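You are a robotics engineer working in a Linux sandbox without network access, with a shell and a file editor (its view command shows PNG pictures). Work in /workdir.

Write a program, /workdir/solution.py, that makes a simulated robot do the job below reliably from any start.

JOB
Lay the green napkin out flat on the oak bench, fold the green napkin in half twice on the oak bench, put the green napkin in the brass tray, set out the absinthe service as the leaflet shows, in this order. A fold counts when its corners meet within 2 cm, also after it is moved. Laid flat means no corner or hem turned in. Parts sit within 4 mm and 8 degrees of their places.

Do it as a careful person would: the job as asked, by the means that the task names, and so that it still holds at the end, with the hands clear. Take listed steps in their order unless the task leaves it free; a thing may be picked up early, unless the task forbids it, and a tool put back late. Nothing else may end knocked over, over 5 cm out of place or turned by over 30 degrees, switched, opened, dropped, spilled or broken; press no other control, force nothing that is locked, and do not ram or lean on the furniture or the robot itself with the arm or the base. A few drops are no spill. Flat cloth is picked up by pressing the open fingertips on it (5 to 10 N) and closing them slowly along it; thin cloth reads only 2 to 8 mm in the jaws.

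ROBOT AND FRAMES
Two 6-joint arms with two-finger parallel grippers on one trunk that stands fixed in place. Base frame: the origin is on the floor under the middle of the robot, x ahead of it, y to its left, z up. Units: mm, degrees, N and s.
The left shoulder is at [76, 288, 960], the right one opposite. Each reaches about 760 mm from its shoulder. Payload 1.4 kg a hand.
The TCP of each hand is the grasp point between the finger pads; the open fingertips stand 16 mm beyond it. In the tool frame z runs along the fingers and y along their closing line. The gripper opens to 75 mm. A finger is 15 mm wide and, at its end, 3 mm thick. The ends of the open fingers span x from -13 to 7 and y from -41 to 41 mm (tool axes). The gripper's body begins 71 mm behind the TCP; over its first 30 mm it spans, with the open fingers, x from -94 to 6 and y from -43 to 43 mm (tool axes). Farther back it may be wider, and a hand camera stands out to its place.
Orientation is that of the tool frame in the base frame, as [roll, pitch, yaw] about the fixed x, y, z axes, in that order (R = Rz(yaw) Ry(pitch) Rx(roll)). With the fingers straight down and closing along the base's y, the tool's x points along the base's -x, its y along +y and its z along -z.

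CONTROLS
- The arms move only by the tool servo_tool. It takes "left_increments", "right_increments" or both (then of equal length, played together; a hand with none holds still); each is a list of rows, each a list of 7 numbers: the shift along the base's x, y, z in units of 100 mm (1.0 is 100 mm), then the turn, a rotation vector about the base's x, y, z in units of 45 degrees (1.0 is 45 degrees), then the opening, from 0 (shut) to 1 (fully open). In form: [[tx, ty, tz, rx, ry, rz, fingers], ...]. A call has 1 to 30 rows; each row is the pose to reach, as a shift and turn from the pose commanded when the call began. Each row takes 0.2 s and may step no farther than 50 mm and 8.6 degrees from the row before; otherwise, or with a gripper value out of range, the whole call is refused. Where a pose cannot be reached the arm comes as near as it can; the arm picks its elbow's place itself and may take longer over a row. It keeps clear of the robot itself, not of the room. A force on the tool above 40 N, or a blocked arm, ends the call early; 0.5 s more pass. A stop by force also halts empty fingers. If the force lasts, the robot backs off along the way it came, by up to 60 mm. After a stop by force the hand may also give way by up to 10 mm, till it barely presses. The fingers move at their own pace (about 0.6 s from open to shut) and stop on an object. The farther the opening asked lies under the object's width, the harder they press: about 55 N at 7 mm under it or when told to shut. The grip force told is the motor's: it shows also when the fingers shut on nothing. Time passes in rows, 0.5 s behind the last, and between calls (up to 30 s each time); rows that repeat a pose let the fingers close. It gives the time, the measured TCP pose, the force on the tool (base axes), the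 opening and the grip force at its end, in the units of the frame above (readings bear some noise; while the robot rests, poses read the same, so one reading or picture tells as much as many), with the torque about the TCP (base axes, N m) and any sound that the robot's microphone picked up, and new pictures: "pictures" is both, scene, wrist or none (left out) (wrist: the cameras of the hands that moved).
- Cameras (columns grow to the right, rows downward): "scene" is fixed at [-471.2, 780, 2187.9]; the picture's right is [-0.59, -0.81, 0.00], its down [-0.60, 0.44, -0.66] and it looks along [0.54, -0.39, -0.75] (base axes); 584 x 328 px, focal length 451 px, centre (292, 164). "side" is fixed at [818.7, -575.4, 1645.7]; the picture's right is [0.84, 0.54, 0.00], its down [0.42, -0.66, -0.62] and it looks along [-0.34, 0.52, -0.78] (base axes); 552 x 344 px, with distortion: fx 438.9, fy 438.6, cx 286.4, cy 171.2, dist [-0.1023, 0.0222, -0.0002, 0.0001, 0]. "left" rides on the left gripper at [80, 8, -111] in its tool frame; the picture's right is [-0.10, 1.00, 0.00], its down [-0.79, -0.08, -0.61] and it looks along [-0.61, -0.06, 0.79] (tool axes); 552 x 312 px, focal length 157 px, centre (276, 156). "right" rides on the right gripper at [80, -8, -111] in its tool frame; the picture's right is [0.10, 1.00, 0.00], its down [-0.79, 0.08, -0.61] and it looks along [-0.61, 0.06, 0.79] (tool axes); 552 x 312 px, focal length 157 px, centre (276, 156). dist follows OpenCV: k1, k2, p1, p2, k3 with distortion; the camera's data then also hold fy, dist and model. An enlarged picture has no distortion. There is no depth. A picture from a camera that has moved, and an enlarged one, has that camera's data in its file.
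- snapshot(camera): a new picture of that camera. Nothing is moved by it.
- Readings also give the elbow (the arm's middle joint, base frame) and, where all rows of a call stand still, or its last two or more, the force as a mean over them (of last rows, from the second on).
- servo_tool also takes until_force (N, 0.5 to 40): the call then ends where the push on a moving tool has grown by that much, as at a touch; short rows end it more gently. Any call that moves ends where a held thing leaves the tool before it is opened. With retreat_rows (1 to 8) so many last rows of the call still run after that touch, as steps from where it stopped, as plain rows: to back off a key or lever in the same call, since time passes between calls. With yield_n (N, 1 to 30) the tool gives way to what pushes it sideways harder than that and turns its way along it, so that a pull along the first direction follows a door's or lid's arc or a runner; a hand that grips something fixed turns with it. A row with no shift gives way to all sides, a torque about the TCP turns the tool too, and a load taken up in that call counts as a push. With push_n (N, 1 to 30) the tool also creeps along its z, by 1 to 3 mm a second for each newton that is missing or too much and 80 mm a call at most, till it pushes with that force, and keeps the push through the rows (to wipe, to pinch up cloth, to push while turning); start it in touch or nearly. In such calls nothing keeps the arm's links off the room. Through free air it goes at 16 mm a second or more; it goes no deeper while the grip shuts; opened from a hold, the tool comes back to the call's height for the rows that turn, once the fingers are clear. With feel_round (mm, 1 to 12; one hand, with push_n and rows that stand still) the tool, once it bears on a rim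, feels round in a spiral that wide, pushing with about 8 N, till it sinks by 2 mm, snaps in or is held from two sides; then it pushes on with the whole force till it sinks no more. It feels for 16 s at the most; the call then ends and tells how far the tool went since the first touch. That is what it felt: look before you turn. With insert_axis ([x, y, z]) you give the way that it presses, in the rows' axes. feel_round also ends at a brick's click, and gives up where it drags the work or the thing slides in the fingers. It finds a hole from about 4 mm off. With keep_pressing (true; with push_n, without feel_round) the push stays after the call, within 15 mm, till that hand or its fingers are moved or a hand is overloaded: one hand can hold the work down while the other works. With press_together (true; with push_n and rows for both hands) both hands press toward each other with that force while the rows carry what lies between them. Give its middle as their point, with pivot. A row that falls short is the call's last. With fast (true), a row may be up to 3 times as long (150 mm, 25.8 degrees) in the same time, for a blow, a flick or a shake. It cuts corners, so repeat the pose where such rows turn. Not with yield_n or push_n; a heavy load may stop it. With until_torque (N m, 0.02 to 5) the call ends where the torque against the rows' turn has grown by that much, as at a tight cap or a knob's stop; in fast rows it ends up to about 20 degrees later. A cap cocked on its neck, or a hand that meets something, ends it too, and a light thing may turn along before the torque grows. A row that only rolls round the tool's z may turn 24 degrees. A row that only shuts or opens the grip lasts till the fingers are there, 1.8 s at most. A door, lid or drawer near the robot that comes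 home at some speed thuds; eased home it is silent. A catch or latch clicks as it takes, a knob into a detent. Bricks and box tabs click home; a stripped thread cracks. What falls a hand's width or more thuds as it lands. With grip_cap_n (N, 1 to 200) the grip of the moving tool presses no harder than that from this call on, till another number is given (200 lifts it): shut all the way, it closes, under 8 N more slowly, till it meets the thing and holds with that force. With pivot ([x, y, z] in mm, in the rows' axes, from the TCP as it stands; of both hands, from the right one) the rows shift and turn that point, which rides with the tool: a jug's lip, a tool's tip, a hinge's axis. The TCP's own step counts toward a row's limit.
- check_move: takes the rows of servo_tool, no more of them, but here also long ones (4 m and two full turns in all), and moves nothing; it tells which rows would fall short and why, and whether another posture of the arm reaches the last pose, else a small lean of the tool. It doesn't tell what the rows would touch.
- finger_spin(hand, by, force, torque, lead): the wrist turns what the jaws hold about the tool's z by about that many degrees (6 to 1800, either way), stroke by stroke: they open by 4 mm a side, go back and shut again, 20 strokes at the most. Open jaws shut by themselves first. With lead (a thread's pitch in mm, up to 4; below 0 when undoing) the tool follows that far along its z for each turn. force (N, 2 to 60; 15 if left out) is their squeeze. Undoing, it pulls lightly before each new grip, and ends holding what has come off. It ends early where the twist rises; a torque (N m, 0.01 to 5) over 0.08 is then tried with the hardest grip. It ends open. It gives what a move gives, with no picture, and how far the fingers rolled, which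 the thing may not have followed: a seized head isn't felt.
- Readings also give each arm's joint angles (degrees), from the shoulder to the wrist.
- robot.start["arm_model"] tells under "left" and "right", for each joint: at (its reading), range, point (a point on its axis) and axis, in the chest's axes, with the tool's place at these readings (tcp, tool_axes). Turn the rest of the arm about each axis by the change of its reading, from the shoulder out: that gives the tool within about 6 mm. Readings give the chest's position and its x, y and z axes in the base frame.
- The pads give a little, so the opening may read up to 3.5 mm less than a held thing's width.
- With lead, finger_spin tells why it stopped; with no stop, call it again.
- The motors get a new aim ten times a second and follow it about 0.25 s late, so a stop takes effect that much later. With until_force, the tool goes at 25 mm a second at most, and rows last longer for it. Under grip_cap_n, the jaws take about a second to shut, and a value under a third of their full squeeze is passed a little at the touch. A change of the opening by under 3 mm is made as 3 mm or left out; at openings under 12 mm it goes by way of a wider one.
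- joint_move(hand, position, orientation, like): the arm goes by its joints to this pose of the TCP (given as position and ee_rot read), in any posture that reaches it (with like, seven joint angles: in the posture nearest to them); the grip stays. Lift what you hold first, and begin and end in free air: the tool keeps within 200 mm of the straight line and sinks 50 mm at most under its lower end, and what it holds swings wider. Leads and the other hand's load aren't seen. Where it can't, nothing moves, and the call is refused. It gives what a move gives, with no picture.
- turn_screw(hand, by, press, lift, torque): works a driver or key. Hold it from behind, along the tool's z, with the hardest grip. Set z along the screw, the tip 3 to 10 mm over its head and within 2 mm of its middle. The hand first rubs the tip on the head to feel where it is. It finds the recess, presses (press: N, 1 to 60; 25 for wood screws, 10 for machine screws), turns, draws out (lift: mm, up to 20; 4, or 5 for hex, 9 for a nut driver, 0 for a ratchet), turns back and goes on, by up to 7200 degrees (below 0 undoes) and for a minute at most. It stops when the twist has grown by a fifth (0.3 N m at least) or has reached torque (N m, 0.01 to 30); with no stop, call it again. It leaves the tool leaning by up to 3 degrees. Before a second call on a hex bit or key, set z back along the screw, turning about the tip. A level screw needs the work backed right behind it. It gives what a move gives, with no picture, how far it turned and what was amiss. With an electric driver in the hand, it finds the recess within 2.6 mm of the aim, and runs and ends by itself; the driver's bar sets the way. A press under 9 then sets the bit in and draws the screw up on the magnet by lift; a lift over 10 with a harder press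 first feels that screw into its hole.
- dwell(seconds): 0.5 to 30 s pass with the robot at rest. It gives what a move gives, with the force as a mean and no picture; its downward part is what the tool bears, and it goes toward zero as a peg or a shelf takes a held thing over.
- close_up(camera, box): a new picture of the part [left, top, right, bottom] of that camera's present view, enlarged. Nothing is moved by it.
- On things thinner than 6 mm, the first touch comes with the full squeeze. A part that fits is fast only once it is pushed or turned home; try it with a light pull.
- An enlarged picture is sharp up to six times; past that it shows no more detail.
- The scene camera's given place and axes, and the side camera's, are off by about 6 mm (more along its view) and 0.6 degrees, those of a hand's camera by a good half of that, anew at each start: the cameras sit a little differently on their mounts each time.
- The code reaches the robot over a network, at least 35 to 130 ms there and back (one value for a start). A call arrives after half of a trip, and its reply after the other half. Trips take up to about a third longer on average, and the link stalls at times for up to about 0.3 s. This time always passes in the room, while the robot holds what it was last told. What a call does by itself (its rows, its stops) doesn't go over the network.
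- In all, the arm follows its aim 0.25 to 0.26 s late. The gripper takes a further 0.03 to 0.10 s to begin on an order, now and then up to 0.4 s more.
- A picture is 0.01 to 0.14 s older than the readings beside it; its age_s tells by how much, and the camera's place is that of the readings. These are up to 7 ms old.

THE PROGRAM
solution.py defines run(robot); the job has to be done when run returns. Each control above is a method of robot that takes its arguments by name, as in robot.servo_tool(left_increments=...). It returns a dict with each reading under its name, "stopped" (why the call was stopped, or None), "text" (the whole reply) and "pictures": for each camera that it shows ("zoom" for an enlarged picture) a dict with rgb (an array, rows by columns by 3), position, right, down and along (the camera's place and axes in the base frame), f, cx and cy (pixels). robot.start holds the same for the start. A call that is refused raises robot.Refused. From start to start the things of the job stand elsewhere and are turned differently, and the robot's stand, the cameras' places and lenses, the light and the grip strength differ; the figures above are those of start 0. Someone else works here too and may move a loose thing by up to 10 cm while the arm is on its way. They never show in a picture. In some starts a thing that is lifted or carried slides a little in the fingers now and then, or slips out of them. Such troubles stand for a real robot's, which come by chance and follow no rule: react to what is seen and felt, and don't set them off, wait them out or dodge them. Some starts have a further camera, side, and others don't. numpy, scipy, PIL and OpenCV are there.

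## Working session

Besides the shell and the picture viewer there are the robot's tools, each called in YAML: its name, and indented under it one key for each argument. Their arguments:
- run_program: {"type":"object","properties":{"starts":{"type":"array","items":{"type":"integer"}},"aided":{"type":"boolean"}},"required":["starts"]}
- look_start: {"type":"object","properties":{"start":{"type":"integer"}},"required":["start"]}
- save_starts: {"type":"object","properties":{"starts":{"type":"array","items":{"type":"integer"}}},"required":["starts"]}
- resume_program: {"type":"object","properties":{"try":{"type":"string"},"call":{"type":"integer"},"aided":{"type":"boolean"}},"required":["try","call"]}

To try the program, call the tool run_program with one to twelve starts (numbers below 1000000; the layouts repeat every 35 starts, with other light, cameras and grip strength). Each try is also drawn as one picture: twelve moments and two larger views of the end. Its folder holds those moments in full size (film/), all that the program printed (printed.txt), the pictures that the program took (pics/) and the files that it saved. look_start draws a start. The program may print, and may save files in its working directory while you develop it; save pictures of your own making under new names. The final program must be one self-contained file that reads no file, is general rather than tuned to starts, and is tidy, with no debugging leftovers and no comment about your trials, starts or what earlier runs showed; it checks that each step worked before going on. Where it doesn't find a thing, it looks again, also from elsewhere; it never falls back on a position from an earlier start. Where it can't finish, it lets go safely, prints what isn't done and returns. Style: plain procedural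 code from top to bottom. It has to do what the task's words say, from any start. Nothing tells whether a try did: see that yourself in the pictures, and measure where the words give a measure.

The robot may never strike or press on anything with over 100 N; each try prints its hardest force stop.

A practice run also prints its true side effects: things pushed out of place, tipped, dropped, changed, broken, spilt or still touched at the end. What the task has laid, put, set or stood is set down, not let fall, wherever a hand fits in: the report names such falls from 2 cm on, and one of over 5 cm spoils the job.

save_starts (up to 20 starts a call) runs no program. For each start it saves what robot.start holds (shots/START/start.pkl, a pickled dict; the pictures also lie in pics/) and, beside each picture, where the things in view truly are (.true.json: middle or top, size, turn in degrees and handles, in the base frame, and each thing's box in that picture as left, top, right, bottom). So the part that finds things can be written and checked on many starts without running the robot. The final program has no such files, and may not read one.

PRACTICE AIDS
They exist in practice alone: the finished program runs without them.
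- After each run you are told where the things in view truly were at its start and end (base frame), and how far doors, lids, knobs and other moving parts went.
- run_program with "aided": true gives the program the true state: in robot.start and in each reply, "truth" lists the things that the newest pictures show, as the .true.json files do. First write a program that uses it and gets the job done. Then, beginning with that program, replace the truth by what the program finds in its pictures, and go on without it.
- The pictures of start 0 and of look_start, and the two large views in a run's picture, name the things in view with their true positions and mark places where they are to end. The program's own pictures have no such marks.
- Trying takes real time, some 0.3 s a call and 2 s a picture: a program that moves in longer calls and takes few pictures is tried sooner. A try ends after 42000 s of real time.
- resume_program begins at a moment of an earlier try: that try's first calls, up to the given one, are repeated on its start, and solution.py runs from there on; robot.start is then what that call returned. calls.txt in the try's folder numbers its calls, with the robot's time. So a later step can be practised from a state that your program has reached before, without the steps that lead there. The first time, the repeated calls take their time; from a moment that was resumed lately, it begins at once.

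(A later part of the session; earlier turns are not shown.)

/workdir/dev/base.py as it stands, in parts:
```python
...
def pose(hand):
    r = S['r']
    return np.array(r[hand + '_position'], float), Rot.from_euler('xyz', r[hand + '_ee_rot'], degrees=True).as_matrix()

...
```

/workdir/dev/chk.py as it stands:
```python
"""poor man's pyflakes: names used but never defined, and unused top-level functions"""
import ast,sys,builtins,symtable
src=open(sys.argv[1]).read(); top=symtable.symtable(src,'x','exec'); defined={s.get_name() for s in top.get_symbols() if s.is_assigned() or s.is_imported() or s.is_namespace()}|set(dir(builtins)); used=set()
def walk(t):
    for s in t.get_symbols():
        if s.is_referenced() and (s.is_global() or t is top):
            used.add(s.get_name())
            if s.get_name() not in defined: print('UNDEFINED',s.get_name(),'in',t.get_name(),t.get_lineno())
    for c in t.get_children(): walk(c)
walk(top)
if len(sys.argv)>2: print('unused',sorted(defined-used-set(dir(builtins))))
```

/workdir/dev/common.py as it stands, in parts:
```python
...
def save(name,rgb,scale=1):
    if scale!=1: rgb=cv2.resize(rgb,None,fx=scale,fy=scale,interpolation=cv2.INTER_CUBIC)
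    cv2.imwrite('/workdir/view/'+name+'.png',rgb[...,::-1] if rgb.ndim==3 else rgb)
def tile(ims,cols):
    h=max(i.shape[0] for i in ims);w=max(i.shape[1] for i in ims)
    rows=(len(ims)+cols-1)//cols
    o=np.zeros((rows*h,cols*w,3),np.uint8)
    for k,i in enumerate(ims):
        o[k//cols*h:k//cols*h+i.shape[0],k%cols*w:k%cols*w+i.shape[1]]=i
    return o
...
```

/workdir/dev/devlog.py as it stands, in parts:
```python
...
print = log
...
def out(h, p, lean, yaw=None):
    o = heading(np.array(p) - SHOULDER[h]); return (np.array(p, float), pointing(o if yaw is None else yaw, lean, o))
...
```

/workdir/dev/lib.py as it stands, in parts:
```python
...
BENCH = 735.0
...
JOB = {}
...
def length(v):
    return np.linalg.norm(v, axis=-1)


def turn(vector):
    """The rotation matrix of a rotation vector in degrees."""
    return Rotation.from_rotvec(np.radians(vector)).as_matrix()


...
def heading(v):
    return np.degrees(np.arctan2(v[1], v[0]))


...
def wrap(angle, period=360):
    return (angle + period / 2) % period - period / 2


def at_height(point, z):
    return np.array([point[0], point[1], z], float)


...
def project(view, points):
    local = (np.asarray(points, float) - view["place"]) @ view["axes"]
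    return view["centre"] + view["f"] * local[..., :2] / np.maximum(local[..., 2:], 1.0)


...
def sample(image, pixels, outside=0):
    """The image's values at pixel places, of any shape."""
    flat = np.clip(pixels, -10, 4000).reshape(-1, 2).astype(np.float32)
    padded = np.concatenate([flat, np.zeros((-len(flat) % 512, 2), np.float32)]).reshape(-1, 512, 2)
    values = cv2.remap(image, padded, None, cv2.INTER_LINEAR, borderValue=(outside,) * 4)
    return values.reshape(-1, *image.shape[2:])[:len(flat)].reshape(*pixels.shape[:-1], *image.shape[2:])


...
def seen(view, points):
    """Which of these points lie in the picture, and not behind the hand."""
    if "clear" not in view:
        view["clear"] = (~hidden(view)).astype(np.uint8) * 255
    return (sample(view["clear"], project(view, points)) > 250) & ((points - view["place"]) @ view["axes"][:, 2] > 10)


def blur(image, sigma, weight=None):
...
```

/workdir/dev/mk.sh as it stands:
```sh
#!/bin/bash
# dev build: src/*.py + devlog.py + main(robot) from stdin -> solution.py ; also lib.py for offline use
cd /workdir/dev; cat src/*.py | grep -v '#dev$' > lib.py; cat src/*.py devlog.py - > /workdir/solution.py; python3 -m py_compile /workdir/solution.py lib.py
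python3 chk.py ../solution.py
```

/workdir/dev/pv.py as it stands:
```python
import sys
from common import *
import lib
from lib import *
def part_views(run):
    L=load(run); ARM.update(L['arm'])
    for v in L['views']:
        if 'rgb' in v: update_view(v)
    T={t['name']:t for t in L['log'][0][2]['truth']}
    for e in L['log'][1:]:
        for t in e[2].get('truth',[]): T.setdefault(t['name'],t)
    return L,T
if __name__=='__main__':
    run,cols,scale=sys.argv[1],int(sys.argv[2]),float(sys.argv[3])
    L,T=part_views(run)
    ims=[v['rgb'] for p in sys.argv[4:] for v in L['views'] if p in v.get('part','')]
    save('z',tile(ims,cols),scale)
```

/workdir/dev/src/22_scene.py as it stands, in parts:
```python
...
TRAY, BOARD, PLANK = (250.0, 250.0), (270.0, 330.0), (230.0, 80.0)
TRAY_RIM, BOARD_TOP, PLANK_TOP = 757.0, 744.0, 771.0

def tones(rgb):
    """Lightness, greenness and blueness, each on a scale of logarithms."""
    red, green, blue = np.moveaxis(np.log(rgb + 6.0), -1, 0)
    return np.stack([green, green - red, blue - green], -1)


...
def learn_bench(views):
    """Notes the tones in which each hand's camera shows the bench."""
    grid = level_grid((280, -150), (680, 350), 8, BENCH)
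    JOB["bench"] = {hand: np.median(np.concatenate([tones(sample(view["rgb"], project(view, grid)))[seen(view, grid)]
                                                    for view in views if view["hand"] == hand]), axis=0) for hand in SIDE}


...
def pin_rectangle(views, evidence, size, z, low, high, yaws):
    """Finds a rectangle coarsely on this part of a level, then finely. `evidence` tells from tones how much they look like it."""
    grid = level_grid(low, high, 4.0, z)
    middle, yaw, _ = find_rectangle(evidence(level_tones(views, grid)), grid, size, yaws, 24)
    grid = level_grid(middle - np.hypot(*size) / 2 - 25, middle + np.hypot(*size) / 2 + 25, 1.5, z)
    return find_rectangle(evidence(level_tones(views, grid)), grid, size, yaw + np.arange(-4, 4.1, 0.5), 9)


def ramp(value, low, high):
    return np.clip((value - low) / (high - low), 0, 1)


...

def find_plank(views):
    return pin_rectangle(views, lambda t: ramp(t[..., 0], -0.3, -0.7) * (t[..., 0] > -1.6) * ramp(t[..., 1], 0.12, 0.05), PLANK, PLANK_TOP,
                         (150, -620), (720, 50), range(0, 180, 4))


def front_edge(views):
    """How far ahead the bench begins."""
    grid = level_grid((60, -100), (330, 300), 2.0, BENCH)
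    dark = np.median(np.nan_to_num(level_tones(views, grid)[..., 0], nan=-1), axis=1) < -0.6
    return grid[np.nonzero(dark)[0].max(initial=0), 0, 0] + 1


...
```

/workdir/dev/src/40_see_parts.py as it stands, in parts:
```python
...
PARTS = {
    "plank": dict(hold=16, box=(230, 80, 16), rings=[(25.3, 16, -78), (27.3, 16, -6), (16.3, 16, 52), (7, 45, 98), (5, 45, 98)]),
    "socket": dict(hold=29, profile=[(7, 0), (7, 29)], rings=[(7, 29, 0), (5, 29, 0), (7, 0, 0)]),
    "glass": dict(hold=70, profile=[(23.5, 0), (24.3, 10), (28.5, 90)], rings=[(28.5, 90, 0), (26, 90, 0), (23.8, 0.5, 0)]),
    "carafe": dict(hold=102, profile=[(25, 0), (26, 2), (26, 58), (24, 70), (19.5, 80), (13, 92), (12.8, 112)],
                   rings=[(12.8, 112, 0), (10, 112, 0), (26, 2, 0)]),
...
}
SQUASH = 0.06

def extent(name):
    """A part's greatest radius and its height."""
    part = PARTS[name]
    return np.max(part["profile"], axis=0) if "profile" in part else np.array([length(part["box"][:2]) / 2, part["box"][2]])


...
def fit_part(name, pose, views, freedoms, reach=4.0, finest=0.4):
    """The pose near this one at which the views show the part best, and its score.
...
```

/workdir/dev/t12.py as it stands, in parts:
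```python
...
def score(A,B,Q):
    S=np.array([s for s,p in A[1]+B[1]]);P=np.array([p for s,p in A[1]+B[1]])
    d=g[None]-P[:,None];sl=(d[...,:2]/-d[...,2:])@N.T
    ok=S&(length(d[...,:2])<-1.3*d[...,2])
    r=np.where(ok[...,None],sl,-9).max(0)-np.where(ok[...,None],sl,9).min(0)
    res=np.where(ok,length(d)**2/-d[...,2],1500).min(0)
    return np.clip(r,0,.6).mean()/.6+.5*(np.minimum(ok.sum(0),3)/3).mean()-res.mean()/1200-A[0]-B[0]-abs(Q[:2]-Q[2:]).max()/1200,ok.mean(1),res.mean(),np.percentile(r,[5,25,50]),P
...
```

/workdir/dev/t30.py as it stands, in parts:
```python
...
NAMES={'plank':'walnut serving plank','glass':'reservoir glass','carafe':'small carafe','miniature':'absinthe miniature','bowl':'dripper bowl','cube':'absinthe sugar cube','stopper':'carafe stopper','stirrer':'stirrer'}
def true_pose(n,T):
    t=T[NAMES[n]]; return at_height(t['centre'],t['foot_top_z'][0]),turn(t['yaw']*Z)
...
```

```bash
cd /workdir/dev; cat >> src/40_see_parts.py <<'E'


def freedoms_of(name, tilting=True):
    """The shifts and turns of a loose part that change its looks."""
    degrees = np.degrees(1 / max(extent(name)[0], PARTS[name]["hold"] * 0.7))
    return [np.r_[axis, 0, 0, 0] for axis in STILL] + [np.r_[0, 0, 0, degrees * axis] for axis in [X, Y] * tilting + [Z] * ("box" in PARTS[name])]


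def refit(name, pose, views, reach=4.0, finest=0.4, tilting=True):
    freedoms = np.array(freedoms_of(name, tilting))
    freedoms[:, 3:] = freedoms[:, 3:] @ pose[1].T
    return fit_part(name, pose, views, freedoms, reach, finest)


def tint_scores(name, points, views):
    """How much more like the part's spot of colour the views look at these points than round them."""
    _, radius, tint, spread = SPOTS[name]
    total, count = np.zeros(points.shape[:-1]), np.zeros(points.shape[:-1])
    for view in views:
        shown = seen(view, points) & (length(points - view["place"]) < 560)
        if shown.any():
            tone = tones(blur(view["rgb"], 0.7)) - JOB["bench"][view["hand"]]
            like = np.exp(-(((tone - tint) / spread) ** 2).sum(2))
            sigma = max(0.6, 0.5 * radius * view["f"] / np.median((points[shown] - view["place"]) @ view["axes"][:, 2]))
            total[shown] += sample(np.sqrt(np.maximum(blur(like, sigma) - blur(like, 4 * sigma), 0)), project(view, points[shown]))
            count += shown
    return total / np.maximum(count + 0.5, len(views) / 4)


def search(name, views, low, high, count=4):
    """Likely poses of a part whose spot of colour lies between these corners, each with its score, the best first."""
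    height, radius = SPOTS[name][:2]
    cell, finest = np.clip(radius, 5, 8), np.median([0.6 * length((low + high) / 2 - view["place"]) / view["f"] for view in views]) + 0.3
    grid = np.stack(np.meshgrid(*map(np.arange, low, high, [cell] * 3), indexing="ij"), -1)
    tints = tint_scores(name, grid, views)
    peaks = (tints == ndimage.maximum_filter(tints, (7, 7, 15))) & (tints > 0.1)
    found = []
    for tint, *spot in sorted(np.c_[tints[peaks], grid[peaks]].tolist(), reverse=True)[:count]:
        stands = [turn(yaw * Z) for yaw in ((0, 30, 60) if name == "cube" else (0,))] if spot[2] - height > BENCH - 22 else []
        if name != "cube" and spot[2] < BOARD_TOP + extent(name)[0] + 18:
            stands += [turn(180 * X)] * (height < 30) + [turn(yaw * Z) @ turn(90 * Y) for yaw in range(0, 360, 20)] * (name != "bowl")
        poses = [(at_height(spot, max(spot[2], BENCH + height * axes[2, 2])) - height * axes[:, 2], axes) for axes in stands]
        fits = sorted((refit(name, pose, views, 6, 2.5, False) for pose in poses), key=lambda fit: -fit[1])[:3]
        fits = [refit(name, pose, views, 3, finest, pose[1][2, 2] < 0.5 or name in ("bowl", "stirrer")) for pose, _ in fits]
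        found += [(pose, score + 0.3 * tint) for pose, score in sorted(fits, key=lambda fit: -fit[1])[:1]]
    return sorted(found, key=lambda fit: -fit[1])


def find_plank(views):
    """The plank's pose and its score."""
    middle, yaw, _ = pin_rectangle(views, lambda t: ramp(t[..., 2] - t[..., 1], 0.03, 0.11) * (t[..., 0] > -1.6), PLANK, PLANK_TOP,
                                   (JOB["front"], -620), (760, 50), range(0, 180, 4))
    return max((refit("plank", (at_height(middle, BOARD_TOP), turn((yaw + half) * Z)), views, 4, 1.2, False) for half in (0, 180)), key=lambda fit: fit[1])
E
python - <<'E'
s=open('src/40_see_parts.py').read()
s=s.replace('SQUASH = 0.06','''# The spot of colour by which a part is found: its height, its radius, its tones and their spread.
SPOTS = {
    "glass": (50, 22, (-0.1, 0.15, -0.09), (0.9, 0.09, 0.11)),
    "carafe": (45, 20, (-0.25, 0.18, 0.16), (0.8, 0.1, 0.09)),
    "miniature": (54, 11, (-0.5, 0.36, -0.5), (1.2, 0.24, 0.35)),
    "bowl": (17, 24, (0, 0.21, 0.26), (1.2, 0.09, 0.11)),
    "cube": (15, 7, (0.5, 0.23, 0.28), (0.6, 0.11, 0.13)),
    "stopper": (23, 12, (-0.1, -0.05, -0.7), (1.4, 0.2, 0.35)),
    "stirrer": (111, 6, (-1.1, -1.1, 0.05), (1.4, 0.6, 0.4)),
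}
SQUASH = 0.06''')
open('src/40_see_parts.py','w').write(s)
s=open('src/22_scene.py').read()
i,j=s.index('def find_plank'),s.index('def front_edge')
s=(s[:i]+s[j:]).replace('744.0, 771.0','744.0, 760.0')
open('src/22_scene.py','w').write(s)
E
./mk.sh < m_tmp.py >/dev/null; cat > t34.py <<'E'
from t30 import *
def centre(n,p): return p[0]+p[1][:,2]*(22.5 if n=='plank' else extent(n)[1]/2)
for r in sys.argv[1:]:
    L,T=part_views(r); vs=[v for v in L['views'][:24] if 'rgb' in v]
    if len(vs)<24: print(r,'few',len(vs)); continue
    learn_bench(vs); JOB['front']=front_edge(vs); t0=time.time(); out=[]
    p,s=find_plank(vs); out.append(f"plank {length(centre('plank',p)-T[NAMES['plank']]['centre']):.0f}/{wrap(heading(p[1][:,0])-T[NAMES['plank']]['yaw']):.0f} {s:.2f}")
    for n in SPOTS:
        f=search(n,vs,np.array([JOB['front'],-600,740.]),np.array([700,100,875.])); t=T[NAMES[n]]
        e=[length(centre(n,p)-t['centre']) for p,s in f]
        out.append(f"{n[:4]} "+('NONE' if not f else f"{'**' if e[0]>18 else ''}{e[0]:.0f}/{np.degrees(np.arccos(min(1,f[0][0][1][2,2])))-t['tilt']:.0f} "+','.join(f"{s*100:.0f}"+'!'*(k>0 and d<18) for k,((p,s),d) in enumerate(zip(f,e)))))
    print(r[-3:],f'{time.time()-t0:.0f}s',' | '.join(out),flush=True)
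E
(python t34.py 084_start{140,141,142,149,153,154} > /tmp/a.txt 2>&1 & python t34.py 084_start{155,159,163,165,167,169} > /tmp/b.txt 2>&1; wait); cat /tmp/a.txt /tmp/b.txt
```

```text
Traceback (most recent call last):
  File "/workdir/dev/t34.py", line 9, in <module>
    f=search(n,vs,np.array([JOB['front'],-600,740.]),np.array([700,100,875.])); t=T[NAMES[n]]
  File "/workdir/dev/lib.py", line 1808, in search
    fits = [refit(name, pose, views, 3, finest, pose[1][2, 2] < 0.5 or name in ("bowl", "stirrer")) for pose, _ in fits]
            ~~~~~^^^^^^^^^^^^^^^^^^^^^^^^^^^^^^^^^^^^^^^^^^^^^^^^^^^^^^^^^^^^^^^^^^^^^^^^^^^^^^^^^^
  File "/workdir/dev/lib.py", line 1774, in refit
    freedoms = np.array(freedoms_of(name, tilting))
                        ~~~~~~~~~~~^^^^^^^^^^^^^^^
  File "/workdir/dev/lib.py", line 1770, in freedoms_of
    return [np.r_[axis, 0, 0, 0] for axis in STILL] + [np.r_[0, 0, 0, degrees * axis] for axis in [X, Y] * tilting + [Z] * ("box" in PARTS[name])]
                                                                                                  ~~~~~~~^~~~~~~~~
TypeError: can't multiply sequence by non-int of type 'numpy.bool'
Traceback (most recent call last):
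  File "/workdir/dev/t34.py", line 9, in <module>
    f=search(n,vs,np.array([JOB['front'],-600,740.]),np.array([700,100,875.])); t=T[NAMES[n]]
  File "/workdir/dev/lib.py", line 1808, in search
    fits = [refit(name, pose, views, 3, finest, pose[1][2, 2] < 0.5 or name in ("bowl", "stirrer")) for pose, _ in fits]
            ~~~~~^^^^^^^^^^^^^^^^^^^^^^^^^^^^^^^^^^^^^^^^^^^^^^^^^^^^^^^^^^^^^^^^^^^^^^^^^^^^^^^^^^
  File "/workdir/dev/lib.py", line 1774, in refit
    freedoms = np.array(freedoms_of(name, tilting))
                        ~~~~~~~~~~~^^^^^^^^^^^^^^^
  File "/workdir/dev/lib.py", line 1770, in freedoms_of
    return [np.r_[axis, 0, 0, 0] for axis in STILL] + [np.r_[0, 0, 0, degrees * axis] for axis in [X, Y] * tilting + [Z] * ("box" in PARTS[name])]
                                                                                                  ~~~~~~~^~~~~~~~~
TypeError: can't multiply sequence by non-int of type 'numpy.bool'
```

```bash
cd /workdir/dev; python - <<'E'
s=open('src/40_see_parts.py').read()
i,j=s.index('def freedoms_of'),s.index('def tint_scores')
s=s[:i]+'''def refit(name, pose, views, reach=4.0, finest=0.4, tilting=True):
    """Fits a loose part by all the shifts and turns that change its looks."""
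    spins = pose[1].T[np.array([tilting, tilting, "box" in PARTS[name]])] * np.degrees(1 / max(extent(name)[0], 0.7 * PARTS[name]["hold"]))
    return fit_part(name, pose, views, np.r_[np.eye(3, 6), np.c_[0 * spins, spins]], reach, finest)


'''+s[j:]
open('src/40_see_parts.py','w').write(s)
E
./mk.sh < m_tmp.py >/dev/null; export OMP_NUM_THREADS=1 OPENBLAS_NUM_THREADS=1; (python t34.py 084_start{140,141,142,149,153,154} > /tmp/a.txt 2>&1 & python t34.py 084_start{155,159,163,165,167,169} > /tmp/b.txt 2>&1; wait); cat /tmp/a.txt /tmp/b.txt
```

```text
Traceback (most recent call last):
  File "/workdir/dev/t34.py", line 11, in <module>
    out.append(f"{n[:4]} "+('NONE' if not f else f"{'**' if e[0]>18 else ''}{e[0]:.0f}/{np.degrees(np.arccos(min(1,f[0][0][1][2,2])))-t['tilt']:.0f} "+','.join(f"{s*100:.0f}"+'!'*(k>0 and d<18) for k,((p,s),d) in enumerate(zip(f,e)))))
                                                                                                                                                       ~~~~~~~~^^^^^^^^^^^^^^^^^^^^^^^^^^^^^^^^^^^^^^^^^^^^^^^^^^^^^^^^^^^^^^^^^^^^^^^^^^
  File "/workdir/dev/t34.py", line 11, in <genexpr>
    out.append(f"{n[:4]} "+('NONE' if not f else f"{'**' if e[0]>18 else ''}{e[0]:.0f}/{np.degrees(np.arccos(min(1,f[0][0][1][2,2])))-t['tilt']:.0f} "+','.join(f"{s*100:.0f}"+'!'*(k>0 and d<18) for k,((p,s),d) in enumerate(zip(f,e)))))
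                                                                                                                                                                               ~~~^^~~~~~~~~~~~~~
TypeError: can't multiply sequence by non-int of type 'numpy.bool'
Traceback (most recent call last):
  File "/workdir/dev/t34.py", line 11, in <module>
    out.append(f"{n[:4]} "+('NONE' if not f else f"{'**' if e[0]>18 else ''}{e[0]:.0f}/{np.degrees(np.arccos(min(1,f[0][0][1][2,2])))-t['tilt']:.0f} "+','.join(f"{s*100:.0f}"+'!'*(k>0 and d<18) for k,((p,s),d) in enumerate(zip(f,e)))))
                                                                                                                                                       ~~~~~~~~^^^^^^^^^^^^^^^^^^^^^^^^^^^^^^^^^^^^^^^^^^^^^^^^^^^^^^^^^^^^^^^^^^^^^^^^^^
  File "/workdir/dev/t34.py", line 11, in <genexpr>
    out.append(f"{n[:4]} "+('NONE' if not f else f"{'**' if e[0]>18 else ''}{e[0]:.0f}/{np.degrees(np.arccos(min(1,f[0][0][1][2,2])))-t['tilt']:.0f} "+','.join(f"{s*100:.0f}"+'!'*(k>0 and d<18) for k,((p,s),d) in enumerate(zip(f,e)))))
                                                                                                                                                                               ~~~^^~~~~~~~~~~~~~
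TypeError: can't multiply sequence by non-int of type 'numpy.bool'
```

```bash
cd /workdir/dev; sed -i "s/'!'\*(k>0 and d<18)/'!'*int(k>0 and d<18)/" t34.py; export OMP_NUM_THREADS=1 OPENBLAS_NUM_THREADS=1; (python t34.py 084_start{140,141,142,149,153,154} > /tmp/a.txt 2>&1 & python t34.py 084_start{155,159,163,165,167,169} > /tmp/b.txt 2>&1; wait); cat /tmp/a.txt /tmp/b.txt
```

```text
140 98s plank 9/1 0.53 | glas 3/0 58,26,25,19 | cara 6/0 55,36,36,28 | mini 6/0 58,26,22,12 | bowl 3/3 73,42,32,27 | cube 3/0 52,24,20,13 | stop 6/37 68,47,31,18 | stir 8/0 52,37,27
141 75s plank 6/0 0.54 | glas 5/0 51,35,31,18 | cara 5/0 48,38,20,9 | mini 6/0 62,26,24,24 | bowl 6/2 90,36,22,22 | cube 5/0 41,26,17,14 | stop 6/0 62,34,32,18 | stir 8/-1 54,28,26,16
142 81s plank 4/0 0.47 | glas 4/0 55,28,19,12 | cara 3/0 50,43,38,13 | mini 4/0 58,27,24,24 | bowl 3/0 83,36,30,26 | cube 4/0 54,35,28,20 | stop 3/0 68,36,28,19 | stir 3/1 51,34,31
149 94s plank 13/1 0.55 | glas 9/0 60,36,28,27 | cara 9/0 55,37,30,22 | mini 13/0 54,27,21,11 | bowl 8/-3 77,41,30,26 | cube 9/0 54,30,20,17 | stop 12/0 58,37,34,23 | stir 13/-2 51,31,31,18
153 84s plank 5/1 0.52 | glas 4/0 51,29,25,15 | cara 3/0 52,35,34,34 | mini 3/0 57,26,22,17 | bowl 1/2 90,38,24,22 | cube **221/0 28,24,22,16 | stop 5/47 52,30,27,12 | stir 16/4 34,28,19
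154 85s plank 6/1 0.53 | glas 4/0 56,30,26,11 | cara 6/0 54,42,36,33 | mini 8/0 59,31,25,24 | bowl 4/2 88,45,30,20 | cube 6/0 53,30,19,11 | stop 7/140 57,35,20,18 | stir 9/2 55,39,33
155 95s plank 7/-1 0.48 | glas 8/-1 50,50!,49!,31 | cara 6/0 60,43,38,34 | mini 6/1 58,47,26,17 | bowl 6/1 88,59,50,36 | cube 5/0 52,44,33,31 | stop 6/0 71,29,22,18 | stir **146/93 44,42,30
159 94s plank 9/-1 0.52 | glas 9/0 62,35,33,32 | cara 9/0 55,37,32,20 | mini 9/0 65,27,25,24 | bowl 9/3 87,45,25,22 | cube 10/0 45,38,25,19 | stop 8/0 66,38,25,13 | stir 9/1 48,30,28
163 99s plank 6/-1 0.53 | glas 5/0 55,32,27,24 | cara 5/0 56,35,30,27 | mini 4/0 68,26,25,24 | bowl 5/2 89,42,33,23 | cube 5/0 53,43,25,17 | stop 7/169 61,36,28,16 | stir 6/-2 53,34,30,29
165 101s plank 15/-1 0.53 | glas 12/0 51,35,34,10 | cara 13/0 59,41,38,15 | mini 13/0 61,28,26,25 | bowl 12/127 80,43,39,26 | cube 15/0 54,34,31,22 | stop 11/0 69,30,26,19 | stir 18/14 57,37,32,29
167 87s plank 7/0 0.56 | glas 6/0 56,36,23,20 | cara 6/0 53,36,26,25 | mini 4/0 70,26,23,22 | bowl 6/2 79,40,22,20 | cube 6/0 46,24,22,14 | stop 4/-5 55,27,25,21 | stir 6/3 54,31,26
169 96s plank 26/-2 0.50 | glas **22/0 51,28,26,14 | cara **24/0 51,38,28,10 | mini **25/0 58,29,26,25 | bowl **19/1 86,36,25,15 | cube 18/-27 52,34,23,12 | stop **26/29 65,29,20,12 | stir **28/7 52,30,29,27
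```

```bash
cd /workdir/dev; cat > t35.py <<'E'
from t30 import *
PARTS['board']=dict(hold=9,box=(270,330,9),rings=[]); NAMES['board']='absinthe board'
PARTS['ring']=dict(hold=14,profile=[(17,0),(17,14)],rings=[(17,14,0),(10,14,0),(17,0,0)])
PARTS['holder']=dict(hold=27,profile=[(10.5,0),(10.5,27)],rings=[(10.5,27,0),(4,27,0),(10.5,0,0)])
PARTS['block']=dict(hold=8,box=(12,36,8),rings=[])
ims=[]
for r in '140 142 153 155 165 167'.split():
    L,T=part_views('084_start'+r); vs=[v for v in L['views'][24:-1] if 'rgb' in v and v['f']<500]
    p,s=refit('board',true_pose('board',T),vs,5,.6,False); out=[r,p[0].round(1),round(s,2)]
    g=p[0]+((np.arange(420)-210)/1.2)[None,:,None]*p[1][:,0]+((210-np.arange(420))/1.2)[:,None,None]*p[1][:,1]+20*Z
    c=np.array([np.where(seen(v,g)[...,None],sample(v['rgb'],project(v,g)),np.nan) for v in vs if v.get('part')=='board']); ims.append(np.nan_to_num(np.nanmedian(c,0)).astype(np.uint8))
    vs=[v for v in L['views'][24:-1] if 'rgb' in v and v['f']>400][::2]
    for n,at in (('ring',(0,-75,9)),('holder',(112,-30,9)),('block',(55,-80,9))):
        q,s=refit(n,(p[0]+p[1]@at,p[1]),vs,8,.5,False); out+=[n,((q[0]-p[0])@p[1]).round(1),round(s,2)]
    print(*out)
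save('z',tile(ims,3))
E
rm -f ../view/z.png; python t35.py 2>&1 | grep -v -i warn | grep -v nanmedian
```

```text
140 [ 404.  -253.4  734.9] 0.48 ring [  1.7 -74.4  11.4] 0.55 holder [113.5 -28.9   9.6] 0.51 block [ 64.8 -86.3   5.2] 0.37
142 [ 398.7 -248.8  735.9] 0.51 ring [  0.6 -75.8   8.4] 0.53 holder [113.4 -30.    8. ] 0.57 block [ 66.6 -83.3   6.8] 0.42
153 [ 363.5 -355.4  734.1] 0.44 ring [  0.  -75.2   8.4] 0.6 holder [112.9 -30.    7.5] 0.35 block [ 65.9 -83.1   5.4] 0.42
155 [ 349.2 -368.7  734.8] 0.51 ring [  2.  -75.8   8.5] 0.65 holder [114.1 -30.2   7.8] 0.55 block [ 67.5 -83.6   6.4] 0.44
165 [ 438.2 -317.2  733.2] 0.33 ring [  0.2 -74.7  10.5] 0.63 holder [112.5 -29.4   9.7] 0.59 block [ 65.5 -82.6   8.4] 0.53
167 [ 401.1 -249.6  732.7] 0.49 ring [  0.8 -76.4  10.5] 0.56 holder [113.5 -30.    8.6] 0.49 block [ 66.7 -83.7   7.4] 0.35
```

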